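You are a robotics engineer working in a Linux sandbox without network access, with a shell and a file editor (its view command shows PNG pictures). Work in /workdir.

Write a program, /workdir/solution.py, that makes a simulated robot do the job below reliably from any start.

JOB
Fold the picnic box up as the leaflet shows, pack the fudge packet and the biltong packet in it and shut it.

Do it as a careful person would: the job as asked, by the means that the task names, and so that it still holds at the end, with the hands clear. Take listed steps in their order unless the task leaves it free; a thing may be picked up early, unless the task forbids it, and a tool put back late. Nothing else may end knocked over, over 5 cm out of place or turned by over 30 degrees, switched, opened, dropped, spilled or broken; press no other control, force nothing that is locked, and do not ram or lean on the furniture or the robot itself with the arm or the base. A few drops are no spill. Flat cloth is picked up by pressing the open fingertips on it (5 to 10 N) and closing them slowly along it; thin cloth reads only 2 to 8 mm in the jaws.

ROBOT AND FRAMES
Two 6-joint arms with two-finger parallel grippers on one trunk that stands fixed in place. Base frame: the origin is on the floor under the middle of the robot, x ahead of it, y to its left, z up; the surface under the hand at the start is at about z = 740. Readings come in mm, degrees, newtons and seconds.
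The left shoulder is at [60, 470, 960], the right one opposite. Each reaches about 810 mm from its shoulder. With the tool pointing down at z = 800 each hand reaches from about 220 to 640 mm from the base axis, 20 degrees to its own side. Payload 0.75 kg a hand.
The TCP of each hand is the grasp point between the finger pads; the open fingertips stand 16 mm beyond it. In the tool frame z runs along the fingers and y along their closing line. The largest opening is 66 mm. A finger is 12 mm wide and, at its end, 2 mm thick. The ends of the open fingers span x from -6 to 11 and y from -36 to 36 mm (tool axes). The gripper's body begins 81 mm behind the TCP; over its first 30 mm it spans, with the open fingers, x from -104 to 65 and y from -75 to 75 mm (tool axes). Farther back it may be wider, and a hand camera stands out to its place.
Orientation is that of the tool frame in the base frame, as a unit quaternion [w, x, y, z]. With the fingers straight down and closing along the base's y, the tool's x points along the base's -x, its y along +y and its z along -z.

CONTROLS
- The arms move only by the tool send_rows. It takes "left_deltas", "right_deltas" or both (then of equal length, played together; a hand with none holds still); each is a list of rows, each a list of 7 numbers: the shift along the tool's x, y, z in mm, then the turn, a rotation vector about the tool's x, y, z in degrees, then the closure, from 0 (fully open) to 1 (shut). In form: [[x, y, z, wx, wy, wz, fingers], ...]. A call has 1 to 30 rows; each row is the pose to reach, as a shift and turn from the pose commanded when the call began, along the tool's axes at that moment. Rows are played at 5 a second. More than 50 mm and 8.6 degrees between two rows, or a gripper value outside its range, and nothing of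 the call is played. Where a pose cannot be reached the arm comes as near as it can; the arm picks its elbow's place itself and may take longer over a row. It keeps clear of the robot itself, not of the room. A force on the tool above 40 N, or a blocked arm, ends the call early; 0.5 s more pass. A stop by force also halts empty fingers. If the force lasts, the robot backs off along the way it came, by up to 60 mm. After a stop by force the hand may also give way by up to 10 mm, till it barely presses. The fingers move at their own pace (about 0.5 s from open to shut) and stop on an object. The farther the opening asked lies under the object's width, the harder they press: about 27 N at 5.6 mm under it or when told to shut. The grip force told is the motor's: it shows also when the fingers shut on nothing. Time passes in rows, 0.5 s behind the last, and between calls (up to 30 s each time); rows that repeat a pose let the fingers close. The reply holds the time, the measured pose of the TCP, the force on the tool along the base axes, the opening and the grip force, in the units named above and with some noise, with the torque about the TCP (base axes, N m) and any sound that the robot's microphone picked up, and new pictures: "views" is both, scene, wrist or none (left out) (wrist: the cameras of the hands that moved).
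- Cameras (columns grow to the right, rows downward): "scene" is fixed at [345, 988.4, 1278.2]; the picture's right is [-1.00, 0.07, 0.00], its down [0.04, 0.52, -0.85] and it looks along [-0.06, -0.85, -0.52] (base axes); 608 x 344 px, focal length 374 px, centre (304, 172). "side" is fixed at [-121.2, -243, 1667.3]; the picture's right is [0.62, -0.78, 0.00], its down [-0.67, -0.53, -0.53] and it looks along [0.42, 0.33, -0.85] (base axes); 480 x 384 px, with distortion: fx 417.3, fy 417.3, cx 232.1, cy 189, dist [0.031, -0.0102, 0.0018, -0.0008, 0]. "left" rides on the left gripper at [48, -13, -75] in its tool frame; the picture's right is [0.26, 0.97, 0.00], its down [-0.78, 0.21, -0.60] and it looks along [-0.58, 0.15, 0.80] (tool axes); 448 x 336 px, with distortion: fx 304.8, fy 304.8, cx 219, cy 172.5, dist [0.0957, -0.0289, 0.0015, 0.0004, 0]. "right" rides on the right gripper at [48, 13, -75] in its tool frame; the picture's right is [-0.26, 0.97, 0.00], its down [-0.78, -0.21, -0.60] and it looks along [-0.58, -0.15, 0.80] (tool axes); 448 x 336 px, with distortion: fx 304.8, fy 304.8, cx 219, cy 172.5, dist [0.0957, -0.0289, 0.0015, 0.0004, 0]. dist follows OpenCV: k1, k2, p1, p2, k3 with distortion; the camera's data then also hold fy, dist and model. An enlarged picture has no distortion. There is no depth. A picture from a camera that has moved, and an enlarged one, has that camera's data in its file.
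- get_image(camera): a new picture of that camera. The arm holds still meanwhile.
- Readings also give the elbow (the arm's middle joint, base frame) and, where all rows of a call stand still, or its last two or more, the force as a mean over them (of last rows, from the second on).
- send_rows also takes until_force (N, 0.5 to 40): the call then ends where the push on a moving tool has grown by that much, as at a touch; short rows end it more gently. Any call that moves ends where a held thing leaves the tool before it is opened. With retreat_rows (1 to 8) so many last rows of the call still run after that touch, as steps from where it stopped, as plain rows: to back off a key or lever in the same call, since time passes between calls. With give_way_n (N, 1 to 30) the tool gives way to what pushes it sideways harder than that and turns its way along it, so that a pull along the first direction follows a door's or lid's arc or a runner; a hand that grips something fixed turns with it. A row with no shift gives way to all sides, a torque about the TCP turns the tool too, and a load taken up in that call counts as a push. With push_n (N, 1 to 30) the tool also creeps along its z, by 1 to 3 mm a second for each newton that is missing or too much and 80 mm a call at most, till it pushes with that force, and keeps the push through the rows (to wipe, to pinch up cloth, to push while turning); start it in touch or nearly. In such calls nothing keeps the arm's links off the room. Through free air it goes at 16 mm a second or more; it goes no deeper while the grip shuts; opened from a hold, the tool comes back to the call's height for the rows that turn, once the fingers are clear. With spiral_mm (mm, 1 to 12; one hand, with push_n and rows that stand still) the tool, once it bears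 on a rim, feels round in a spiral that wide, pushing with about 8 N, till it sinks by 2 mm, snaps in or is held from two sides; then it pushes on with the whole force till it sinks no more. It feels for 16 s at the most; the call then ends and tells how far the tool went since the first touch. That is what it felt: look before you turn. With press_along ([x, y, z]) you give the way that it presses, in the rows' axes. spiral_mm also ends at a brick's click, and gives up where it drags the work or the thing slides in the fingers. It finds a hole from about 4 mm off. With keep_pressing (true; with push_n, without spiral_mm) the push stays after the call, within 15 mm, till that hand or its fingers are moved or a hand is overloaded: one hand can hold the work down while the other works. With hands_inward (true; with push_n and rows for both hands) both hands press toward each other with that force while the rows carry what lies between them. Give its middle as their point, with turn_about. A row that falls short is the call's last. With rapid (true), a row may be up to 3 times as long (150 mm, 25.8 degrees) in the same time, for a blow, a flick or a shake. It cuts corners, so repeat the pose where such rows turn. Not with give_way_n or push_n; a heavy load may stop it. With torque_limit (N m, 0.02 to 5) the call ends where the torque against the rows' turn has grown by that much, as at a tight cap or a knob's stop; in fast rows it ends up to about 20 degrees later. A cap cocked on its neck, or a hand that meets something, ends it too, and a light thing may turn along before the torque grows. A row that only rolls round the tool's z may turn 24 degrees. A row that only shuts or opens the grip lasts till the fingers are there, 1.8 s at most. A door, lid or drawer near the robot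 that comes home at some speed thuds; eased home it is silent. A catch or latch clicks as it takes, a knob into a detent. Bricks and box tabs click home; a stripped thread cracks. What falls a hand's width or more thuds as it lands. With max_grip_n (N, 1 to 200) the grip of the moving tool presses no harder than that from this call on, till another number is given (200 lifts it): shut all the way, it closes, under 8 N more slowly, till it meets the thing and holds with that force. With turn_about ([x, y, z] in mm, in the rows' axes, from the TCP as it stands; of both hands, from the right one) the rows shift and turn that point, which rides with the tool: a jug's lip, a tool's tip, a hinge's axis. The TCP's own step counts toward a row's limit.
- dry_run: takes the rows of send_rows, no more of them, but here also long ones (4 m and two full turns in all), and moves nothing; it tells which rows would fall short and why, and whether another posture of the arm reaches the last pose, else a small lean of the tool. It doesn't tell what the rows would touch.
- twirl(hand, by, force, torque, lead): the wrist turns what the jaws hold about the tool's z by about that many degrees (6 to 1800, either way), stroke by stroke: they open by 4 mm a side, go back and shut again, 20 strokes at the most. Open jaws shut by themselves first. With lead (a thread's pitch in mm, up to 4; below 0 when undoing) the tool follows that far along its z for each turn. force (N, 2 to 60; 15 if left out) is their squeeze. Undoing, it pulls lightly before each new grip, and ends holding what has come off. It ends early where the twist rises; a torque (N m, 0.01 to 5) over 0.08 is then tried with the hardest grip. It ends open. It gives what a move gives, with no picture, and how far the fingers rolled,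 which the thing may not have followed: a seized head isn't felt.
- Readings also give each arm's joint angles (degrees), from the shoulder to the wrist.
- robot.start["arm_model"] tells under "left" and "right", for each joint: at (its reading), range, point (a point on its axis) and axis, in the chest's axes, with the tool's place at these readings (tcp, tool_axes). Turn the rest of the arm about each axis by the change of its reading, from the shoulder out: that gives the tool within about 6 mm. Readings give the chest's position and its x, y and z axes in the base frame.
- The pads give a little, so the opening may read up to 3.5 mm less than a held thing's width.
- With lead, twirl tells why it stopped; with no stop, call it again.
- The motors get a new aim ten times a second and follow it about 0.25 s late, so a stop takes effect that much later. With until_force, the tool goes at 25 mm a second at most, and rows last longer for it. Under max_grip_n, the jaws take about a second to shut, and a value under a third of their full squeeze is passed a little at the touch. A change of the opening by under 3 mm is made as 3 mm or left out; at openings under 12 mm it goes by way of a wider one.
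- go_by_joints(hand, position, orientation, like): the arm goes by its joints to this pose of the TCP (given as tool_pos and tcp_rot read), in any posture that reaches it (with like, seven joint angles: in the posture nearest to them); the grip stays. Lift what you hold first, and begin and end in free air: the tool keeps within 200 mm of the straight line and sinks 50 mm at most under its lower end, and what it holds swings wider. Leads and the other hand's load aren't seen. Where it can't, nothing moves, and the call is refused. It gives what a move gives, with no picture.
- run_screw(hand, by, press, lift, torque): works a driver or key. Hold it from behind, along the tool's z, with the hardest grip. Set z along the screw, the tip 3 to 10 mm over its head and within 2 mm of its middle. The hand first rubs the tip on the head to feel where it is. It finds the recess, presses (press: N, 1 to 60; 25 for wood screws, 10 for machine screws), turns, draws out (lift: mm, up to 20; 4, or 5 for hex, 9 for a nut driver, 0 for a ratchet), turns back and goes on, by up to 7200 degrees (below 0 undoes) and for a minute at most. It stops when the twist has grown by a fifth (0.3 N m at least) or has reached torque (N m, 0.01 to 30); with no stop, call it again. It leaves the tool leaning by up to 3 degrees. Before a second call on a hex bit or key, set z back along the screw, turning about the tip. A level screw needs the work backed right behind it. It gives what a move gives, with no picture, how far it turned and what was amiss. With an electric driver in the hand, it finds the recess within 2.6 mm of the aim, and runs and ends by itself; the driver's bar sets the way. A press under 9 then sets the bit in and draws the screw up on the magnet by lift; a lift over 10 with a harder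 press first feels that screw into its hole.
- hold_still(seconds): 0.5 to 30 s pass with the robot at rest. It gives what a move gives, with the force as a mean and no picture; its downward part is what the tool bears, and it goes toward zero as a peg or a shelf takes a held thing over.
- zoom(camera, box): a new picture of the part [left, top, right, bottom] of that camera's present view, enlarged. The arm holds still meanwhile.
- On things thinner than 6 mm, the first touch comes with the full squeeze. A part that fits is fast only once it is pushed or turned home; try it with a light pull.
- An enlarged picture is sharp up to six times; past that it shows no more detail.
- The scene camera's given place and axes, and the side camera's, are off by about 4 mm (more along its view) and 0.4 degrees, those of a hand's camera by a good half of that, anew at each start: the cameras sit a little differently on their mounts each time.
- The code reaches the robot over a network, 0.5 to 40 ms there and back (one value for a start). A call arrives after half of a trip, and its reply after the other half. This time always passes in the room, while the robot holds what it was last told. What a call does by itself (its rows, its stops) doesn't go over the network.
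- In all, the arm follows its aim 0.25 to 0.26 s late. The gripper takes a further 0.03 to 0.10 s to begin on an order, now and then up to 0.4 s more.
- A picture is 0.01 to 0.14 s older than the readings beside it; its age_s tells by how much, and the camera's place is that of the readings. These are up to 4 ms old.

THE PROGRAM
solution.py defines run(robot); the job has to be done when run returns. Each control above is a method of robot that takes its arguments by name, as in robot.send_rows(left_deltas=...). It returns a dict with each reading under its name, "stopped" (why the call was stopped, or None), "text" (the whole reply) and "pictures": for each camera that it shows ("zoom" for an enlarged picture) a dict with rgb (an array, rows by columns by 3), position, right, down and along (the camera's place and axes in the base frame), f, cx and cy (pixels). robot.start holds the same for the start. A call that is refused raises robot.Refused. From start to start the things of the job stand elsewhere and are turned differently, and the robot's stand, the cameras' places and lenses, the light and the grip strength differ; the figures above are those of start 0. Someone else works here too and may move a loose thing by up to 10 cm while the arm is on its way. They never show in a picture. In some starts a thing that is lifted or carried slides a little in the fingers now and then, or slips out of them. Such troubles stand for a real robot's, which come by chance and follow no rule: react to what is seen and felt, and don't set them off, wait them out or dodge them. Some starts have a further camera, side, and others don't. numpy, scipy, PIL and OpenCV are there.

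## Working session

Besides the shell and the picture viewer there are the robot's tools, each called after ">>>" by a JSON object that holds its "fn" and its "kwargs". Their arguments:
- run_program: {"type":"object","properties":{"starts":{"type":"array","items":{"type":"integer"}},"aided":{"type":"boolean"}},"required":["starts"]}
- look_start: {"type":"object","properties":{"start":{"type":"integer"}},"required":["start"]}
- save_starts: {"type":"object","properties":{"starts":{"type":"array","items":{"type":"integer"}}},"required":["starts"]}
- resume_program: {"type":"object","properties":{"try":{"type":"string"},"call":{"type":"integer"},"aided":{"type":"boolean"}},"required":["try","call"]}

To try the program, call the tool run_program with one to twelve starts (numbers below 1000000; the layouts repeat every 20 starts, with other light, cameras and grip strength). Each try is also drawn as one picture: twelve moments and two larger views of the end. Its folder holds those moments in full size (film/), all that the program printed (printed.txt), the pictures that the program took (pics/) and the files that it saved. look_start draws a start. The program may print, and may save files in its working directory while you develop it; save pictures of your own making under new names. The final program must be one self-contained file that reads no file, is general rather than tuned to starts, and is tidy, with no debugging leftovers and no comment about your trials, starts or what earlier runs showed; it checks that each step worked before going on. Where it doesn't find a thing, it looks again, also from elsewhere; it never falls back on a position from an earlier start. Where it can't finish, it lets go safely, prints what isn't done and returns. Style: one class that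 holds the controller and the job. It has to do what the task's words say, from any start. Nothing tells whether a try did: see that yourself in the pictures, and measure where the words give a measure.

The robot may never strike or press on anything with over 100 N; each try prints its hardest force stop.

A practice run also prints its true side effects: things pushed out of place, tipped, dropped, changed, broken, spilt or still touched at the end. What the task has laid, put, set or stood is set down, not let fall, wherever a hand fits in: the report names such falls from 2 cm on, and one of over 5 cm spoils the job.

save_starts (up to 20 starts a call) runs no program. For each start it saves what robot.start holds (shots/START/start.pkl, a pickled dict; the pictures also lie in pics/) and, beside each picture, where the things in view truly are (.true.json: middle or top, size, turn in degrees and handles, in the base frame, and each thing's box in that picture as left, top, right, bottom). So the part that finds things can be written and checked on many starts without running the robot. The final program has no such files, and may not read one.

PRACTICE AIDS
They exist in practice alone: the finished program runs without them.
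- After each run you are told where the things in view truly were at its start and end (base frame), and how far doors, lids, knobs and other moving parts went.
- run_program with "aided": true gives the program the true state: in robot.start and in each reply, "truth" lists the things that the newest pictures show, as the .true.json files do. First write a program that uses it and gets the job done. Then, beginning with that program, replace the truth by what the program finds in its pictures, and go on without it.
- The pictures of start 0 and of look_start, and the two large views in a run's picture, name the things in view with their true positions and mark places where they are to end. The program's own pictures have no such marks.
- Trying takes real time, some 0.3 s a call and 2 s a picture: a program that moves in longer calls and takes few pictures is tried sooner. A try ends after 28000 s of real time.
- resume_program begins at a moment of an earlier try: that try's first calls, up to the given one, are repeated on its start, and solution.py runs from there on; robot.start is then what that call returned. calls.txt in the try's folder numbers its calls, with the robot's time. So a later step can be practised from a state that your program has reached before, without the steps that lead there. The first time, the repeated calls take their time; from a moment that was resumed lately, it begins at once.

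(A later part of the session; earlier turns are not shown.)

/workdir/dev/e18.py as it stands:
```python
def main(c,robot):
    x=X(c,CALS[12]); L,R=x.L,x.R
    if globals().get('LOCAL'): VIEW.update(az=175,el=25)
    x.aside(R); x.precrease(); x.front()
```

```bash
cd /workdir; cat dev/sim.py dev/kin.py dev/tail.py dev/an.py
```

```text
# local replica of robot + box, for design only
import mujoco, numpy as np, math, cv2, json, os
_G={}
for _f in ('lib','kin','vis'): exec(open(f'/workdir/dev/{_f}.py').read(),_G)
A,rv,lg,Rx,Ry,Rz,DOWN,R2q,fk,ik,SH,SG,PAN,TH,LIM,H=[_G[k] for k in 'A rv lg Rx Ry Rz DOWN R2q fk ik SH SG PAN TH LIM H'.split()]
KP=A(60,265,227,60,45,10.4); FR=A(.3,.68,.3,.1,.2,.3)*math.pi/180*KP; DAMP=A(7,24,20,6.8,6.3,1.2); ARM=A(.1,.395,.383,.14,.02,.05)
CREASE={'right side':176,'left side':176,'right back ear':48,'left back ear':48,'right front ear':48,'left front ear':48,'front wall':176,'wall top':168,'inner wall':167,
        'back wall':173,'lid':164,'right lid wing':160,'left lid wing':160,'lid flap':155}
def s3(v,k=1e-3): return ' '.join(f'{x*k:.6g}' for x in np.ravel(v))
def layout(start):
    T={}
    for c in ('scene','side','left','right'):
        f=f'/workdir/shots/{start}/pics/000_{c}.true.json'
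        if os.path.exists(f):
            d=json.load(open(f))
            for t in (d if isinstance(d,list) else d['things']): T[t['name']]=t
    return T
class Refused(Exception): pass
class Sim:
    Refused=Refused
    def __init__(s,start=12,box=None,k=.003,share=.52,mu_f=1.,mu_t=.35,mu_c=.5,ang=None,err=None,seed=0,pk=.08,dt=.002,rest=None,bonus=.15):
        T=layout(start); s.rng=np.random.default_rng(seed); s.share=share; s.bonus=bonus; s.err=err or {h:np.zeros(9) for h in H}
        b=T['picnic box']; bx,by,yaw=box or (*b['centre'][:2],b['yaw'])
        lx=next((t['centre'][0] for n,t in T.items() if 'leaflet' in n),674); s.lx=lx
        meshes=[]; act=[]; eq=[]; W=[]
        def finger(sg):
            P=[(x,y*sg,z) for z,x0,x1,y1 in ((16,-2.5,7.5,2),(6,-5.5,10.5,4),(-39,-18,23,18),(-75,-20,25,28)) for x in (x0,x1) for y in (0,y1)]
            return P
        for sg in (1,-1): meshes.append(f'<mesh name="f{sg}" vertex="{s3(finger(sg))}"/>')
        for h in H:
            ax=('0 0 1','0 1 0','0 1 0','0 0 1','0 1 0','0 0 1'); pos=(SH[h]+s.err[h][6:9],(0,0,0),(60,0,300),(0,0,200),(0,0,100),(0,0,70))
            x=''; c=2 if h=='left' else 4; col=f'contype="{c}" conaffinity="{7-c}" rgba=".25 .25 .3 1"'
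            geo=('',f'<geom name="{h} upper" type="capsule" fromto="0 0 0 0 0 .3" size=".035" {col}/>',f'<geom name="{h} fore" type="capsule" fromto="0 0 0 0 0 .2" size=".032" {col}/>',
                 f'<geom name="{h} fore2" type="box" pos="0 0 .06" size=".022 .04 .055" {col}/>',f'<geom name="{h} wrist" type="box" pos="0 0 .03" size=".03 .035 .04" {col}/>','')
            for i in range(6):
                x+=f'<body name="{h}{i}" pos="{s3(pos[i])}" gravcomp="1"><inertial pos="0 0 .05" mass="{(.8,.8,.35,.35,.15,.5)[i]}" diaginertia=".002 .002 .001"/><joint name="{h}{i}" axis="{ax[i]}" damping="{DAMP[i]}" armature="{ARM[i]}" frictionloss="{FR[i]}" solreffriction=".005 1" solimpfriction=".99 .999 .001"/>'+geo[i]
                act.append(f'<position joint="{h}{i}" kp="{KP[i]}"/>')
            x+=f'<body name="{h}" pos="0 0 .13" gravcomp="1"><geom name="{h} rail" type="box" pos="{s3((2.5,0,-96))}" size="{s3((25,75,15))}" mass=".01" {col}/><geom name="{h} mount" type="box" pos="{s3((-62,0,-128))}" size="{s3((42,24,24))}" mass=".01" {col}/><geom name="{h} cam" type="box" pos="{s3((52,-13 if h=="left" else 13,-84))}" size="{s3((13,10,13))}" mass=".01" {col}/>'
            for sg in (1,-1):
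                x+=f'<body name="{h}f{sg}" gravcomp="1"><joint name="{h}f{sg}" type="slide" axis="0 {sg} 0" armature=".25" damping="40"/><geom name="{h} finger{sg}" type="mesh" mesh="f{sg}" mass=".05" priority="2" friction="{mu_f} .005 .0001" {col.replace(".25 .25 .3",".35 .35 .5" if sg>0 else ".5 .3 .3")}/></body>'
            act.append(f'<position joint="{h}f1" kp="19200" forcerange="-54 54"/>'); eq.append(f'<joint joint1="{h}f1" joint2="{h}f-1" solref=".004 1" solimp=".99 .999 .001"/>')
            W.append(x+'</body>'*7)
        def panel(n,o0):
            par,p,a,poly=PAN[n]; o=A(*p,0); poly=np.array(poly,float)
            if n=='inner wall': poly=poly[[0,9,10,11]]
            V=[(u-o[0],v-o[1],z) for u,v in poly for z in (-TH/2,TH/2)]; meshes.append(f'<mesh name="{n}" vertex="{s3(V)}"/>')
            col='.8 .6 .35' if n in('base','lid','wall top') else '.85 .5 .3' if 'ear' in n or 'wing' in n else '.75 .65 .3' if 'side' in n or 'flap' in n or 'inner' in n else '.7 .55 .4'
            g=f'<geom name="{n}" type="mesh" mesh="{n}" density="180" friction="{mu_c} .005 .0001" rgba="{col} 1"/>'
            kids=''.join(panel(m,o) for m in PAN if PAN[m][0]==n)
            if par is None: return f'<body name="base" pos="{s3((bx,by,741.4))}" quat="{s3(R2q(Rz(yaw)),1)}"><freejoint name="base"/>{g}{kids}</body>'
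            kk=k*CREASE[n]/176*180/math.pi
            return f'<body name="{n}" pos="{s3(o-o0)}"><joint name="{n}" axis="{a[0]} {a[1]} 0" stiffness="{kk}" damping="{kk*.03}" armature="2e-5" frictionloss="{kk*.01}" range="-3 3.002" solreflimit=".005 1"/>{g}{kids}</body>'
        W.append(panel('base',A(0,0,0)))
        for n,col in (('fudge packet','.9 .8 .1'),('biltong packet','.7 .1 .1')):
            t=T.get(n) or {'centre':[300 if 'fudge' in n else 420,-300,751],'yaw':0,'size':[110,45,22] if 'fudge' in n else [120,50,22]}
            W.append(f'<body name="{n}" pos="{s3(t["centre"])}" quat="{s3(R2q(Rz(t["yaw"])),1)}"><freejoint name="{n}"/><geom name="{n}" type="box" size="{s3(t["size"],5e-4)}" mass="{pk}" friction=".5 .005 .0001" rgba="{col} 1"/></body>')
        meshes.append('<mesh name="l1" vertex="%s"/><mesh name="l2" vertex="%s"/>'%(s3([(x,y,z) for x,z in((-96,0),(96,0),(-5,265)) for y in(-210,210)]),s3([(x,y,z) for x,z in((-96,0),(96,0),(5,265),(-96,3)) for y in(-210,210)])))
        xml=f'''<mujoco><compiler angle="radian"/><option timestep="{dt}" integrator="implicitfast" cone="elliptic" impratio="10"><flag multiccd="enable"/></option>
<default><geom solref=".005 1" solimp=".97 .995 .001" condim="3" contype="1" conaffinity="7"/></default><asset>{"".join(meshes)}</asset><worldbody>
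<geom name="table" type="plane" pos=".5 0 .74" size=".4 .8 .02" priority="1" friction="{mu_t} .005 .0001" rgba=".4 .6 .45 1"/>
<geom name="shelf" type="box" pos="0 0 .8115" size=".158 .6 .0215" rgba=".15 .15 .15 1" group="3"/>
<geom name="leaflet1" type="mesh" mesh="l1" pos="{s3((lx,330,740))}" rgba=".9 .9 .85 1" group="3"/><geom name="leaflet2" type="mesh" mesh="l2" pos="{s3((lx,-126,740))}" rgba=".9 .9 .85 1" group="3"/>
{"".join(W)}</worldbody><equality>{"".join(eq)}{"".join(f'<joint name="lock{i}" joint1="{n}" polycoef="1.5708 0 0 0 0" active="false"/>' for i,n in enumerate(("front wall","wall top","inner wall")))}</equality><actuator>{"".join(act)}</actuator></mujoco>'''
        s.m=m=mujoco.MjModel.from_xml_string(xml); s.d=d=mujoco.MjData(m)
        s.qa={h:[m.joint(f'{h}{i}').qposadr[0] for i in range(6)] for h in H}; s.fa={h:[m.joint(f'{h}f{g}').qposadr[0] for g in (1,-1)] for h in H}
        s.names=list(CREASE); s.ca=np.array([m.joint(n).qposadr[0] for n in s.names]); s.acc=np.zeros(14); s.cmd={}; s.gcmd={h:0. for h in H}; s.gnow=dict(s.gcmd); s.maxgrip={h:27. for h in H}
        for i,h in enumerate(H):
            s.cmd[h]=(A(455,334,1013) if h=='left' else A(338,-99,974),DOWN); q=np.radians(ik(h,*s.cmd[h])); d.qpos[s.qa[h]]=q+np.radians(s.err[h][:6]); d.ctrl[7*i:7*i+6]=d.qpos[s.qa[h]]; d.qpos[s.fa[h]]=.033; d.ctrl[7*i+6]=.033
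        for n,a in (ang or {}).items():
            j=s.names.index(n); d.qpos[s.ca[j]]=m.qpos_spring[s.ca[j]]=math.radians(a); s.acc[j]=abs(a)
        for n,a in (rest or {}).items():
            j=s.names.index(n); m.qpos_spring[s.ca[j]]=math.radians(a); s.acc[j]=abs(a)
        s.locked=False; s.hits={}; s.film=[]; s.amax=np.zeros(14); s.peak=0; s.calls=0; s.cams={}; s.watch=None
        s.advance(.3); s.start=s.reply(); s.start['pictures']={}
    def qread(s,h): return np.degrees(s.d.qpos[s.qa[h]])-s.err[h][:6]
    def wrench(s,h):
        i=H.index(h); J=fk(h,s.qread(h),True)[2].copy(); J[:3]/=1000
        return -np.linalg.lstsq(J.T,s.d.actuator_force[7*i:7*i+6]-DAMP*s.d.qvel[[s.m.joint(f'{h}{j}').dofadr[0] for j in range(6)]],rcond=1e-4)[0]
    def advance(s,T):
        m,d=s.m,s.d
        for _ in range(round(T/.02)):
            for i,h in enumerate(H):
                s.gnow[h]+=np.clip(s.gcmd[h]-s.gnow[h],-.04,.04); d.ctrl[7*i+6]=.033*(1-s.gnow[h])-(.0028 if s.gnow[h]>.999 else 0)*0
                m.actuator_forcerange[7*i+6]=(-2*s.maxgrip[h],54)
            mujoco.mj_step(m,d,round(.02/m.opt.timestep))
            a=np.degrees(d.qpos[s.ca]); r=np.degrees(m.qpos_spring[s.ca]); b=np.abs(a); t=np.maximum(0,b-14)*s.share; t=np.clip(np.sign(a)*np.maximum(t,np.abs(r)*(r*a>0)+(np.maximum(0,b-14)*(s.share+s.bonus)-np.abs(r))*.02/4),-28.6,95)
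            r=np.where((a>0)&(t>np.maximum(r,0)),t,np.where((a<0)&(t<np.minimum(r,0)),t,r)); r=np.where(r>0,np.minimum(r,np.maximum(a+31,0)),r)
            m.qpos_spring[s.ca]=np.radians(r); s.amax=np.maximum(s.amax,a)
            if not s.locked and abs(a[6]+a[7]+a[8]-270)<2.5 and abs(a[6]-90)<3 and abs(a[7]-90)<20: s.locked=True; d.eq_active[2:5]=1
            if round(d.time/.02)%5==0: s.contacts()
    def contacts(s):
        m,d=s.m,s.d; f=np.zeros(6); tot={}
        for i in range(d.ncon):
            a,b=sorted(m.geom(g).name for g in d.contact.geom[i])
            mujoco.mj_contactForce(m,d,i,f); tot[a,b]=tot.get((a,b),0)+f[0]
        for k,v in tot.items():
            if v>.05: s.hits[k]=max(s.hits.get(k,0),round(v,1))
        s.now=tot
        if not hasattr(s,'pairs'):
            nm=[m.geom(i).name for i in range(m.ngeom)]; Lg=[i for i,n in enumerate(nm) if n.startswith('left ') and n not in CREASE]; Rg=[i for i,n in enumerate(nm) if n.startswith('right ') and n not in CREASE]
            fx=[i for i,n in enumerate(nm) if n in('shelf','leaflet1','leaflet2')]; card=[i for i,n in enumerate(nm) if n in CREASE or n in('base','table')]
            s.pairs=np.array([(a,b) for a in Lg for b in Rg]+[(a,b) for a in Lg+Rg for b in fx]+[(a,b) for a in Lg+Rg for b in card if 'finger' not in nm[a]]); s.near={}; s.nm=nm; s.tag=''
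        a,b=s.pairs.T; rb=np.where(m.geom_rbound>0,m.geom_rbound,9)
        for a,b in s.pairs[np.linalg.norm(d.geom_xpos[a]-d.geom_xpos[b],axis=1)<rb[a]+rb[b]+.012]:
            x=mujoco.mj_geomDistance(m,d,a,b,.012,None)*1000; k=s.nm[a]+'|'+s.nm[b]
            if x<11.9 and x!=0 and x<s.near.get(k,(99,))[0]: s.near[k]=(round(x),s.calls)
    def ang(s): return dict(zip(s.names,np.degrees(s.d.qpos[s.ca]).round(1).tolist()))
    def rests(s): return dict(zip(s.names,np.degrees(s.m.qpos_spring[s.ca]).round(1).tolist()))
    def truth(s):
        d=s.d; out=[]
        for n in ('base','fudge packet','biltong packet'):
            R=d.body(n).xmat.reshape(3,3)
            out.append({'name':'picnic box' if n=='base' else n,'centre':(d.body(n).xpos*1000).round(1).tolist(),'yaw':round(math.degrees(math.atan2(R[1,0],R[0,0])),1),'tilt':round(math.degrees(math.acos(min(1,R[2,2])))),'R':R.copy()})
        for n,a in s.ang().items(): out.append({'name':'picnic box '+n,'now':a,'pivot':(d.body(n).xpos*1000).round(1).tolist()})
        return out
    def reply(s,stopped=None):
        r={'time':round(s.d.time,2),'stopped':stopped,'text':'','pictures':{},'truth':s.truth()}; s.calls+=1
        for i,h in enumerate(H):
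            q=s.qread(h); p,R=fk(h,q); w=s.wrench(h)
            r.update({h+'_tool_pos':p.round(1).tolist(),h+'_tcp_rot':R2q(R),h+'_force':w[:3].round(1).tolist(),h+'_ft_torque':w[3:].round(2).tolist(),
                      h+'_finger_gap':round(max(0,s.d.qpos[s.fa[h]].sum()*1000),1),h+'_grasp_force':round(max(0,-s.d.actuator_force[7*i+6]/2),1)})
        return r
    def hold_still(s,seconds): s.advance(seconds); return s.reply()
    def get_image(s,camera): s.calls+=1; return {'pictures':{camera:None},'truth':s.truth(),'time':round(s.d.time,2)}
    def zoom(s,camera,box): return s.get_image('zoom')
    def send_rows(s,left_deltas=None,right_deltas=None,views=None,max_grip_n=None):
        rows={h:np.array(r,float) for h,r in zip(H,(left_deltas,right_deltas)) if r is not None}; n=len(next(iter(rows.values()))); P={}
        if n>30: raise Refused('rows')
        for h,r in rows.items():
            if max_grip_n: s.maxgrip[h]=min(27,max_grip_n)
            p0,R0=s.cmd[h]; P[h]=[(p0,R0,s.gcmd[h])]+[(p0+R0@x[:3],R0@rv(x[3:6]),x[6]) for x in r]
            for a,b in zip(P[h],P[h][1:]):
                if np.linalg.norm(a[0]-b[0])>50 or np.linalg.norm(lg(a[1].T@b[1]))>8.6 or not 0<=b[2]<=1: raise Refused(f'row too long {h} {b[0]-a[0]} {lg(a[1].T@b[1])}')
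        stop=None
        for k in range(n):
            for f in (.5,1):
                for h in P:
                    a,b=P[h][k],P[h][k+1]; s.cmd[h]=(a[0]+(b[0]-a[0])*f,a[1]@rv(lg(a[1].T@b[1])*f)); s.gcmd[h]=b[2]; q=ik(h,*s.cmd[h]); i=H.index(h)
                    if q is None: raise Refused('unreachable')
                    old=np.degrees(s.d.ctrl[7*i:7*i+6])-s.err[h][:6]
                    alt=q*A(1,1,1,1,-1,1)+A(0,0,0,180,0,180); q,alt=[(x+180)%360-180 for x in (q,alt)]
                    if np.abs(alt-old).sum()<np.abs(q-old).sum(): q=alt
                    if np.abs(q-old).max()>40 or (q<LIM[:,0]-1).any() or (q>LIM[:,1]+1).any(): raise Refused(f'joint jump/limit {h} {q} {old}')
                    s.d.ctrl[7*i:7*i+6]=np.radians(q+s.err[h][:6])
                s.advance(.1)
                F=max(np.linalg.norm(s.wrench(h)[:3]) for h in H); s.peak=max(s.peak,F)
                if F>52: stop=f'force {F:.0f}'; break
            if s.watch: s.watch()
            if stop: break
        if stop:
            for h in P: s.cmd[h]=fk(h,s.qread(h)); i=H.index(h); s.d.ctrl[7*i:7*i+6]=s.d.qpos[s.qa[h]]
        s.advance(.5); return s.reply(stop)
    def render(s,at,az=200,el=30,width=400,size=(400,300),allg=False,tag=''):
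        w,h=size; D=1.2; al=-(Rz(az)@A(math.cos(math.radians(el)),0,math.sin(math.radians(el)))); ri=np.cross(al,A(0,0,1)); ri/=np.linalg.norm(ri); dn=np.cross(al,ri)
        f=w*D/(width/1000); X,Y=np.meshgrid((np.arange(w)-w/2)/f,(np.arange(h)-h/2)/f); V=(al+X[...,None]*ri+Y[...,None]*dn).reshape(-1,3); V/=np.linalg.norm(V,axis=1)[:,None]
        gid=np.zeros(w*h,np.int32); dist=np.zeros(w*h); N=np.zeros(w*h*3)
        mujoco.mj_multiRay(s.m,s.d,np.asarray(at)/1000-al*D,V.ravel(),np.array([1,1,1,allg,0,0],np.uint8),1,-1,gid,dist,N,w*h,10)
        N=N.reshape(-1,3); L=A(.3,.5,.8); img=s.m.geom_rgba[gid,:3]*(.62+.25*(N@L)+.25*np.abs(N@al))[:,None]; img[gid<0]=1
        img=(img.reshape(h,w,3).clip(0,1)*255).astype(np.uint8); g=gid.reshape(h,w); img[1:,1:][(g[1:,1:]!=g[:-1,1:])|(g[1:,1:]!=g[1:,:-1])]//=2
        cv2.putText(img,tag,(3,14),0,.45,(0,0,160),1,cv2.LINE_AA); return img
    def snap(s,tag='',at=None,**kw): s.film.append(s.render(s.d.body('base').xpos*1000+A(0,0,50) if at is None else at,tag=tag,**kw))
    def save(s,cols=4,f='/workdir/dev/m.png'):
        if not s.film: return
        F=s.film+[np.zeros_like(s.film[0])]*(-len(s.film)%cols)
        cv2.imwrite(f,np.vstack([np.hstack(F[i:i+cols]) for i in range(0,len(F),cols)])[...,::-1])
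SH={'left':A(60,470,960),'right':A(60,-470,960)}
SG={'left':A(-1,1,1,-1,1,-1),'right':A(1,1,1,1,1,1)}
UP=A(60,0,300); FORE=300.; HAND=200.
def joints_of(r,h): return np.array(r[h+'_joint angles'],float)[[0,1,3,4,5,6]]*SG[h]
def fk(h,q,full=False):
    R1=Rz(q[0]); R2=R1@Ry(q[1]); e=SH[h]+R2@UP
    R3=R2@Ry(q[2]); w=e+R3@A(0,0,FORE)
    R4=R3@Rz(q[3]); R5=R4@Ry(q[4]); R6=R5@Rz(q[5])
    p=w+R6@A(0,0,HAND)
    if not full: return p,R6
    ax=[A(0,0,1),R1[:,1],R1[:,1],R3[:,2],R4[:,1],R5[:,2]]; pt=[SH[h],SH[h],e,w,w,w]
    J=np.array([np.r_[np.cross(a,p-o),a] for a,o in zip(ax,pt)]).T
    return p,R6,J,e,w
def ik(h,p,R):
    w=p-R[:,2]*HAND-SH[h]
    q0=math.degrees(math.atan2(w[1],w[0])); r=math.hypot(w[0],w[1]); d=math.hypot(r,w[2]); L=math.hypot(60,300)
    cb=(d*d-L*L-FORE*FORE)/(2*L*FORE)
    if abs(cb)>1: return None
    b=math.acos(cb); a=math.atan2(r,w[2])-math.atan2(FORE*math.sin(b),L+FORE*math.cos(b))
    off=math.atan2(60,300); q1=math.degrees(a-off); q2=math.degrees(b+off)
    M=(Rz(q0)@Ry(q1+q2)).T@R
    q4=math.degrees(math.acos(np.clip(M[2,2],-1,1)))
    q3=math.degrees(math.atan2(M[1,2],M[0,2])); q5=math.degrees(math.atan2(M[2,1],-M[2,0]))
    return A(q0,q1,q2,q3,q4,q5)
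LIM=np.array([[-175,175],[-104,70],[2,178],[-175,175],[-105,126],[-175,175]],float)
def qcmd(c,h): return ik(h,*c.cmd[h])
def jpath(c,h,qs,g=None,mm=35,deg=7):
    q0=qcmd(c,h); out=[]; g=c.g[h] if g is None else g
    for q1 in qs:
        n=1
        while True:
            P=[fk(h,q0+(q1-q0)*i/n) for i in range(n+1)]
            if all(np.linalg.norm(a[0]-b[0])<=mm and np.linalg.norm(lg(a[1].T@b[1]))<=deg for a,b in zip(P,P[1:])): break
            n+=1
        out+=[(p,R,g) for p,R in P[1:]]; q0=q1
    return out
def run(robot):
    import traceback, contextlib
    c=Ctl(robot)
    with open('out.txt','w') as f, contextlib.redirect_stdout(f):
        try: main(c,robot)
        except Exception: traceback.print_exc(file=f)
        finally: c.save()
import sys
for f in ('lib','kin','vis','arm'): exec(open(f'/workdir/dev/{f}.py').read())
run,h,side,i0,i1=sys.argv[1],sys.argv[2],int(sys.argv[3]),int(sys.argv[4]),int(sys.argv[5])
L=pickle.load(open(f'/workdir/runs/{run}/log.pkl','rb')); cal=A(*CALS[int(run.split('start')[1])][h]); c0=L[0].get('call0',0)
for i,r in enumerate(L):
    for t in r.get('truth',[]) or []:
        if t['name']=='picnic box': B=A(*t['centre'][:2],740); Q=Rz(t['yaw'])
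    if i0<=i+c0<=i1 and h+'_tool_pos' in r and 'two' in r and r['two']:
        q=ik(h,A(*r[h+'_tool_pos']),q2R(r[h+'_tcp_rot'])); p,R=fk(h,q+cal[:6]); g=r[h+'_finger_gap']; qg=A(*r['two'][h][0]); pg,Rg=fk(h,qg+cal[:6])
        print(i+c0,r['time'],'tip',Q.T@(p+cal[6:]+R@TIP(side*g/2)-B),'goal',Q.T@(pg+cal[6:]+Rg@TIP(side*g/2)-B),'ff',Q.T@A(*r['two'][h][4]),'F',Q.T@A(*r[h+'_force']),'gf',r[h+'_grasp_force'],'z',Q.T@R[:,2]*57.3,g)
```

```bash
cd /workdir; cat dev/vis.py dev/cal.py dev/e4.py dev/e20.py dev/mont.py; ls start0/pics; cat shots/12/pics/000_scene.true.json | head -c 5000
```

```text
import cv2
TH=2.8
def mir(P): return [(-u,v) for u,v in P][::-1]
def flipv(P): return [(u,-v) for u,v in P][::-1]
_side=[(86.5,-88.3),(139.7,-88.3),(139.7,88.3),(86.5,88.3)]
_ear=[(89.5,88.2),(137.7,88.2),(137.7,128),(127.7,147.5),(89.5,147.5)]
_wing=[(82.2,151),(90,152.5),(99.5,158.5),(109,169),(118,183),(126.7,200),(126.7,293),(82.2,310.5)]
PAN={ # parent, hinge point, hinge axis, outline (ccw)
 'base':(None,(0,0),(1,0),[(-86.5,-91.5),(86.5,-91.5),(86.5,91.7),(-86.5,91.7)]),
 'right side':('base',(86.5,0),(0,-1),_side),
 'left side':('base',(-86.5,0),(0,1),mir(_side)),
 'right back ear':('right side',(0,88.2),(1,0),_ear),
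 'left back ear':('left side',(0,88.2),(1,0),mir(_ear)),
 'right front ear':('right side',(0,-88.2),(-1,0),flipv(_ear)),
 'left front ear':('left side',(0,-88.2),(-1,0),mir(flipv(_ear))),
 'front wall':('base',(0,-91.5),(-1,0),[(-88,-144.5),(88,-144.5),(88,-91.5),(-88,-91.5)]),
 'wall top':('front wall',(0,-144.5),(-1,0),[(-84,-151.3),(84,-151.3),(84,-144.5),(-84,-144.5)]),
 'inner wall':('wall top',(0,-151.3),(-1,0),[(-81.5,-202.5),(-66,-202.5),(-63.5,-205.3),(-32.5,-205.3),(-30,-202.5),(30,-202.5),(32.5,-205.3),(63.5,-205.3),(66,-202.5),(81.5,-202.5),(83.7,-151.3),(-83.7,-151.3)]),
 'back wall':('base',(0,91.7),(1,0),[(-86.5,91.7),(86.5,91.7),(86.5,144.7),(-86.5,144.7)]),
 'lid':('back wall',(0,144.7),(1,0),[(-82.2,144.7),(82.2,144.7),(82.2,318.1),(-82.2,318.1)]),
 'right lid wing':('lid',(82.2,0),(0,-1),_wing),
 'left lid wing':('lid',(-82.2,0),(0,1),mir(_wing)),
 'lid flap':('lid',(0,318.1),(1,0),[(-77.5,318.1),(77.5,318.1),(65.7,361.5),(-65.7,361.5)]),
}
def poses(ang):
    T={}
    for n,(par,p,a,_) in PAN.items():
        if par is None: T[n]=(np.eye(3),A(0,0,TH/2)); continue
        R0,t0=T[par]; R=rv(A(*a,0)*ang.get(n,0.)); o=A(*p,0)
        T[n]=(R0@R,t0+R0@(o-R@o))
    return T
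def project(cam,Pc):
    x=Pc[...,0]/Pc[...,2]; y=Pc[...,1]/Pc[...,2]
    if 'dist' in cam:
        k1,k2,p1,p2,k3=cam['dist']; r2=np.minimum(x*x+y*y,1.5); s=1+k1*r2+k2*r2*r2+k3*r2**3
        x,y=x*s+2*p1*x*y+p2*(r2+2*x*x),y*s+p1*(r2+2*y*y)+2*p2*x*y
    return np.stack([cam['cx']-.5+cam['f']*x,cam['cy']-.5+cam.get('fy',cam['f'])*y],-1)
def camRt(cam):
    M=np.stack([cam['right'],cam['down'],cam['along']],1); U,_,V=np.linalg.svd(M)
    return U@V,np.array(cam['position'],float)
def draw(cam,Rc,tc,ang,scale=2,img=None,col=(0,0,255)):
    if img is None: img=cv2.resize(cam['rgb'],None,fx=scale,fy=scale,interpolation=cv2.INTER_CUBIC)
    T=poses(ang)
    for n,(_,_,_,poly) in PAN.items():
        R,t=T[n]; P=np.c_[np.array(poly),np.full(len(poly),TH/2)]@R.T+t
        for a,b in zip(P,np.roll(P,-1,0)):
            Pc=(np.linspace(a,b,12)-tc)@Rc
            ok=(Pc[:,2]>10)&(np.hypot(Pc[:,0],Pc[:,1])<1.2*Pc[:,2])
            if ok.sum()>1: cv2.polylines(img,[((project(cam,Pc[ok])+.5)*scale*8-4).astype(np.int32)],False,col,1,cv2.LINE_AA,3)
    return img
def flat_samples(step=5):
    m=np.zeros((6200,3200),np.uint8); out=[]
    polys=[np.array(v[3],float) for v in PAN.values()]
    def inside(p): return any(cv2.pointPolygonTest(P.astype('f'),(float(p[0]),float(p[1])),False)>=0 for P in polys)
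    for P in polys:
        for a,b in zip(P,np.roll(P,-1,0)):
            L=np.linalg.norm(b-a)
            if L<8: continue
            d=(b-a)/L; n=A(d[1],-d[0])
            for s in np.arange(3,L-2.9,step):
                p=a+d*s
                if not inside(p+n*1) and not inside(p+n*7): out.append(np.r_[p,d,n])
    return np.array(out)
FS=flat_samples()
def fit_flat(cam,Rc,tc,sig_t=15.,sig_r=5.,verbose=False):
    rgb=cv2.GaussianBlur(cam['rgb'].astype('f'),(0,0),0.8)
    S=rgb.sum(2); F=(rgb[...,0]-rgb[...,1])/(S+40); hh,ww=S.shape
    R0,t0=Rc.copy(),tc.copy()
    P=np.c_[FS[:,:2],np.full(len(FS),TH)]; D=np.c_[FS[:,2:4],0*FS[:,0]]; N=np.c_[FS[:,4:6],0*FS[:,0]]
    for rng in (60,40,25,12,6,4,4):
        Pp=P.copy(); vis=((tc-P)*N).sum(1)>0; Pp[vis,2]=TH/2
        Pc=(Pp-tc)@Rc; ok=(Pc[:,2]>20)&(np.hypot(Pc[:,0],Pc[:,1])<1.0*Pc[:,2])
        Pp,Pc=Pp[ok],Pc[ok]; x=project(cam,Pc); d=project(cam,Pc+D[ok]@Rc)-x; d/=np.linalg.norm(d,axis=1)[:,None]
        n=np.c_[d[:,1],-d[:,0]]; n*=np.sign(((project(cam,Pc+N[ok]@Rc)-x)*n).sum(1))[:,None]
        s=np.arange(-rng-6,rng+6.1,.5); X=(x[:,None]+s[None,:,None]*n[:,None]).astype('f')
        f=cv2.remap(F,X[...,0],X[...,1],cv2.INTER_LINEAR,borderValue=np.nan); br=cv2.remap(S,X[...,0],X[...,1],cv2.INTER_LINEAR,borderValue=0)
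        g=f[:,9:-15]-f[:,15:-9]; wide=f[:,:-24]-f[:,24:]
        good=(br[:,:-24]>130)&(br[:,24:]>100)&(wide>0.05)&(f[:,:-24]<0.16)
        g=np.where(good&np.isfinite(g),g,0); k=(g*np.exp(-(s[12:-12]/rng/1.5)**2)).argmax(1); i=np.arange(len(k))
        sel=g[i,k]>0.02; e=s[12:-12][k]
        if sel.sum()<8: return Rc,tc,0,9,None
        Pp,n,tgt=Pp[sel],n[sel],(x+e[:,None]*n)[sel]
        for it in range(6):
            res=lambda R,t:((project(cam,(Pp-t)@R)-tgt)*n).sum(1)
            r=res(Rc,tc); J=np.stack([(res(Rc,tc+e*.01)-r)/.01 for e in np.eye(3)]+[(res(rv(e*.01)@Rc,tc)-r)/.01 for e in np.eye(3)],1)
            sc=max(0.7,rng/4/(1+it*.5)); w=1/(1+(r/sc)**2)**2/sc**2*0.3
            pr=np.r_[tc-t0,lg(Rc@R0.T)]; Wp=np.diag([1/sig_t**2]*3+[1/sig_r**2]*3)
            Hs=J.T@(J*w[:,None])+Wp; dx=-np.linalg.solve(Hs,J.T@(w*r)+Wp@pr)
            tc=tc+dx[:3]; Rc=rv(dx[3:])@Rc
    inl=np.abs(r)<1.5
    return Rc,tc,int(inl.sum()),float(np.sqrt(np.mean(r[inl]**2))) if inl.any() else 9,(Pp[inl],n[inl],tgt[inl])
for f in ('lib','kin','vis'): exec(open(f'dev/{f}.py').read())
from scipy.optimize import least_squares
import sys
np.set_printoptions(precision=2)
SIG=np.r_[1,1,1,3,3,3, 10,10,10, 2.5,2.5,2.5, .25,.25,.25]
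for run in sys.argv[1:]:
    L=pickle.load(open(f'runs/{run}/log.pkl','rb'))
    tr={t['name']:t for t in L[0]['truth']}; B=A(*tr['picnic box']['centre']); B[2]=740
    d=A(*tr['picnic box lid']['centre'])-A(*tr['picnic box wall top']['centre']); Q=Rz(np.degrees(np.arctan2(-d[0],d[1])))
    for h in H:
        obs=[]
        for r in L[1:]:
            if h not in r.get('pictures',{}): continue
            cam=r['pictures'][h]
            Rw,tw=camRt(cam); R0,t0=Q.T@Rw,Q.T@(tw-B)
            R,t,n,rms,M=fit_flat(cam,R0,t0)
            if n<25: continue
            p,Rt=A(*r[h+'_tool_pos']),q2R(r[h+'_tcp_rot']); q=ik(h,p,Rt)
            obs.append((cam,q,Rt.T@Rw,Rt.T@(tw-p),M))
        def res(z,sel):
            out=[]
            for cam,q,Rm,tm,(P,n,tgt) in sel:
                p,R=fk(h,q+z[:6]); p=p+z[6:9]
                Rc=Q.T@R@Rm@rv(z[12:15]); tc=Q.T@(p+R@(tm+z[9:12])-B)
                out.append(((project(cam,(P-tc)@Rc)-tgt)*n).sum(1)*.4)
            return np.concatenate(out+[z/SIG])
        z=least_squares(res,np.zeros(15),args=(obs,),loss='soft_l1').x
        print(run,h,z.round(2).tolist(),np.sqrt(np.mean(res(z,obs)[:-15]**2))/.4, 'mount sd',np.std([o[3] for o in obs],0))
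        p0=A(*L[0][h+'_tool_pos']); q=ik(h,p0,q2R(L[0][h+'_tcp_rot'])); print('   err at start pose',fk(h,q+z[:6])[0]+z[6:9]-p0)
        for k in range(3):
            z2=least_squares(res,np.zeros(15),args=(obs[k::3],),loss='soft_l1').x
            print('   subset',[ (fk(h,q+z2[:6])[0]+z2[6:9]-fk(h,q+z[:6])[0]-z[6:9]) for q in (ik(h,A(340,50,760),Rx(-30 if h=='left' else 30)@Rz(a)@DOWN) for a in (0,90))])
def main(c,robot):
    b=c.truth['picnic box']; B=A(*b['centre']); B[2]=740
    q={'left':ik('left',A(340,200,840),Rx(-25)@DOWN),'right':ik('right',A(340,0,840),Rx(35)@DOWN)}
    c.play({h:jpath(c,h,[q[h]]) for h in H})
    st=A(1,-1,1,1,1,1)
    for d in list(np.arange(.25,2.1,.25))+list(np.arange(1.75,-2.1,-.25))+[0,2,4,0,-3,0]:
        c.play({h:jpath(c,h,[q[h]+d*st]) for h in H}); c.log[-1]['tag']='hys'
    for k in range(4):
        c.note(robot.hold_still(seconds=2)); c.log[-1].update(tag='hys',cmd=dict(c.cmd))
    rng=np.random.default_rng(1)
    c.play({'right':jpath(c,'right',[ik('right',A(330,-300,1000),DOWN)])})
    for h,sg in (('left',1),('right',-1)):
        if h=='right': c.play({'left':jpath(c,'left',[ik('left',A(330,400,1000),DOWN)])})
        for yaw in (-90,0,90):
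          k=0
          while k<7:
            p=A(rng.uniform(280,380),B[1]+rng.uniform(-100,200) if h=='left' else B[1]+rng.uniform(-170,0),rng.uniform(860,960))
            R=Rx(-sg*rng.uniform(0,40))@Ry(rng.uniform(0,30))@Rz(yaw+rng.uniform(-20,20))@DOWN
            qq=ik(h,p,R)
            if qq is None or (np.abs(qq[[3,5]])>160).any() or qq[4]<15 or qq[2]<25 or qq[1]>65: continue
            cp=p+R@A(48,0,-75); al=R@A(-.58,-.15*-sg,.8); hit=cp+al*(740-cp[2])/al[2]-B
            if abs(hit[0])>110 or not -190<hit[1]<300: continue
            k+=1
            P=jpath(c,h,[qq],g=0); c.play({h:P+[P[-1]]*2},views='wrist')
    c.save()
def main(c,robot):
    x=X(c,CALS[12]); L,R=x.L,x.R
    if not globals().get('LOCAL'):
        x.S.upd()
        for tag,a,Rr,g,pt,z in (('L side-face',L,Rz(180)@DOWN,1,A(8,0,16),740),('L side-face cam to robot',L,DOWN,1,A(-2.5,0,16),740),('L open',L,upright(A(-1,0,0),1),0,TIP(33),740),('L ear',L,Ry(15)@Rx(-20)@upright(A(-1,0,0),1),1,TIP(),766),('L ear0',L,Rx(-20)@upright(A(-1,0,0),1),0,TIP(),766)):
            print(tag,x.limit(a,Rr,g,pt,150,z))
    else: x.aside(L)
    x.side2(-1); x.ears()
import sys
from PIL import Image, ImageDraw
def mont(files,out,cols=2,scale=1.0,label=True):
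    ims=[Image.open(f).convert('RGB') for f in files]
    ims=[i.resize((int(i.width*scale),int(i.height*scale)),Image.LANCZOS) for i in ims]
    w=max(i.width for i in ims); h=max(i.height for i in ims)
    rows=(len(ims)+cols-1)//cols
    W=Image.new('RGB',(cols*(w+4),rows*(h+4)))
    d=ImageDraw.Draw(W)
    for k,i in enumerate(ims):
        x,y=(k%cols)*(w+4),(k//cols)*(h+4)
        W.paste(i,(x,y))
        if label: d.text((x+3,y+2),files[k].split('/')[-1][:-4],fill=(255,255,0),stroke_width=1,stroke_fill=(0,0,0))
    W.save(out)
if __name__=='__main__':
    mont(sys.argv[4:],sys.argv[1],int(sys.argv[2]),float(sys.argv[3]))
000_left.json
000_left.png
000_right.json
000_right.png
000_scene.json
000_scene.png
000_side.json
000_side.png
{"time_s": 0.0, "things": [{"name": "picnic box", "centre": [375.0, 124.0, 741.0], "size": [173.0, 183.0, 3.0], "yaw": 8.0, "tilt": 0, "foot_top_z": [740.0, 743.0], "box": [286, 167, 374, 211]}, {"name": "fudge packet", "centre": [304.0, -193.0, 751.0], "size": [110.0, 45.0, 22.0], "yaw": -94.0, "tilt": 0, "foot_top_z": [740.0, 762.0], "box": [377, 132, 403, 153]}, {"name": "picnic box inside", "top": [375.0, 126.0, 743.0], "size": [146.0, 146.0], "yaw": 8.0}, {"name": "biltong packet", "centre": [424.0, -258.0, 751.0], "size": [120.0, 50.0, 22.0], "yaw": 177.0, "tilt": 0, "foot_top_z": [740.0, 762.0], "box": [337, 122, 378, 138]}, {"name": "picnic box left side", "centre": [263.0, 109.0, 741.0], "moves": "turns", "axis": [-0.14, 0.99, 0.0], "pivot": [290.0, 113.0, 741.0], "now": 0.0, "shut_open": [90.0, 0.0], "box": [365, 175, 395, 214]}, {"name": "picnic box front wall", "centre": [391.0, 7.0, 741.0], "moves": "turns", "axis": [-0.99, -0.14, 0.0], "pivot": [388.0, 34.0, 741.0], "now": -0.0, "shut_open": [90.0, 0.0], "box": [307, 159, 376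, 174]}, {"name": "picnic box left front ear", "centre": [279.0, -7.0, 741.0], "handles": [[293.0, -28.0, 741.0]], "moves": "turns", "axis": [-0.99, -0.14, 0.0], "pivot": [275.0, 22.0, 741.0], "now": -0.0, "shut_open": [90.0, 0.0], "box": [375, 165, 395, 177]}, {"name": "picnic box wall top", "centre": [395.0, -22.0, 741.0], "moves": "turns", "axis": [-0.99, -0.14, 0.0], "pivot": [395.0, -19.0, 741.0], "now": -0.0, "shut_open": [90.0, 0.0], "box": [313, 158, 375, 165]}, {"name": "picnic box inner wall", "centre": [399.0, -52.0, 741.0], "handles": [[402.0, -69.0, 741.0]], "moves": "turns", "axis": [-0.99, -0.14, 0.0], "pivot": [396.0, -26.0, 741.0], "now": -0.0, "shut_open": [90.0, 0.0], "box": [314, 151, 376, 164]}, {"name": "picnic box right side", "centre": [487.0, 140.0, 741.0], "moves": "turns", "axis": [0.14, -0.99, 0.0], "pivot": [461.0, 136.0, 741.0], "now": 0.0, "shut_open": [90.0, 0.0], "box": [264, 166, 306, 201]}, {"name": "picnic box back wall", "centre": [359.0, 242.0, 741.0], "moves": "turns", "axis": [0.99, 0.14, 0.0], "pivot": [363.0, 215.0, 741.0], "now": -0.0, "shut_open": [90.0, 0.0], "box": [279, 201, 364, 225]}, {"name": "picnic box right front ear", "centre": [503.0, 23.0, 741.0], "handles": [[502.0, 0.0, 741.0]], "moves": "turns", "axis": [-0.99, -0.14, 0.0], "pivot": [500.0, 53.0, 741.0], "now": -0.0, "shut_open": [90.0, 0.0], "box": [288, 157, 310, 168]}, {"name": "picnic box left back ear", "centre": [247.0, 225.0, 741.0], "handles": [[255.0, 249.0, 741.0]], "moves": "turns", "axis": [0.99, 0.14, 0.0], "pivot": [251.0, 196.0, 741.0], "now": 0.0, "shut_open": [90.0, 0.0], "box": [363, 210, 389, 229]}, {"name": "picnic box right back ear", "centre": [471.0, 256.0, 741.0], "handles": [[464.0, 278.0, 741.0]], "moves": "turns", "axis": [0.99, 0.14, 0.0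], "pivot": [476.0, 227.0, 741.0], "now": 0.0, "shut_open": [90.0, 0.0], "box": [259, 198, 285, 215]}, {"name": "picnic box lid", "centre": [344.0, 354.0, 741.0], "moves": "turns", "axis": [0.99, 0.14, 0.0], "pivot": [356.0, 268.0, 741.0], "now": 0.0, "shut_open": [90.0, 0.0], "box": [250, 213, 359, 280]}, {"name": "soap mould leaflet", "centre": [676.0, -126.0, 873.0], "size": [420.0, 193.0, 265.0], "yaw": 90.0, "tilt": 0, "foot_top_z": [740.0, 1005.0], "box": [224, 40, 320, 167]}]}
```

View /workdir/start0/pics/000_scene.png

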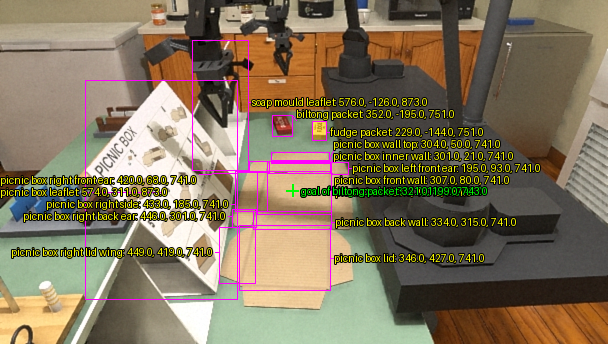

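```bash
cd /workdir; cat > dev/states.py <<'E'
EARS={'right side':86,'left side':86,'right back ear':95,'left back ear':95,'right front ear':95,'left front ear':95}
S1={'right side':86,'right back ear':-11,'right front ear':-11}
E
time dev/loc "12,box=(372,96,3),ang=EARS" dev/prim.py dev/st1.py dev/e18.py
```

```text
   stroke from 0.2 to 48: off -15.8 gf 0 tip [  -7.3 -170.2   45.7]
[13] lift t=20.5 rs:86 ls:86 rbe:95 lbe:95 rfe:95 lfe:95 wt:4 iw:4 [373.0, 102.4, 741.3] 3.5 0
[16] pre t=28.1 rs:86 ls:86 rbe:95 lbe:95 rfe:95 lfe:95 wt:79 iw:77 [372.7, 103.9, 741.3] 3.7 0
[20] pre2 t=32.6 rs:86 ls:86 rbe:95 lbe:95 rfe:95 lfe:95 wt:35 iw:35 [372.7, 103.9, 741.4] 3.7 0
[28] ready t=42.3 rs:86 ls:86 rbe:95 lbe:95 rfe:95 lfe:95 wt:35 iw:35 [372.8, 103.9, 741.3] 3.7 0
[30] 35 t=45.4 rs:86 ls:86 rbe:95 lbe:95 rfe:95 lfe:95 fw:42 wt:36 iw:35 [372.8, 104.2, 741.3] 3.7 0
[32] 86 t=47.9 rs:86 ls:86 rbe:95 lbe:95 rfe:95 lfe:95 fw:88 wt:36 iw:35 [372.9, 104.4, 741.3] 3.8 0
[34] down t=49.4 rs:86 ls:86 rbe:95 lbe:95 rfe:95 lfe:95 fw:91 wt:51 iw:48 [373.0, 104.9, 741.3] 3.8 0
    right +y [ -0.3 -53.9  54.6] -y [ -0.3 -92.4  36.1] F [-11.6 -17.    9.1] T [ 223.5 -210.3  -94. ] gap 42.7 gf 0.9 dq [-0.2  0.4  0.1 -0.2  0.3 -0.1]
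[36] down t=50.9 rs:88 ls:88 rbe:95 lbe:95 rfe:92 lfe:92 fw:90 wt:80 iw:80 [373.2, 105.2, 741.3] 3.9 0
    right +y [  0.2 -76.   35.1] -y [  0.1 -92.8  34.8] F [-19.9 -31.    8.1] T [ 574.7 -408.8    5. ] gap 16.8 gf 6.2 dq [-0.1  0.5  0.1 -0.1  0.5 -0. ]

[39] pinch t=53.3 rs:89 ls:89 rbe:95 lbe:95 rfe:90 lfe:90 fw:90 wt:90 iw:90 [373.3, 105.5, 741.3] 3.9 0
    right +y [  0.5 -83.8  32.2] -y [  0.5 -92.8  32.2] F [-1.8 -6.7 12.1] T [-13.2  -2.1   6. ] gap 9.0 gf 27.0 dq [-0.   0.9  0.3  0.2 -0.7  0.1]
[42] front t=55.5 rs:89 ls:89 rbe:95 lbe:95 rfe:90 lfe:90 fw:89 wt:84 iw:84 [373.3, 105.5, 741.3] 3.9 0
12.4s real, 56s sim, peak 33 {'left finger-1|right finger1': 19.6}
near {'left finger-1|right finger1': (0, 15), 'left finger-1|right finger-1': (9, 15), 'left rail|right rail': (11, 40)}
real	0m13.715s
user	0m13.445s
sys	0m0.164s
```

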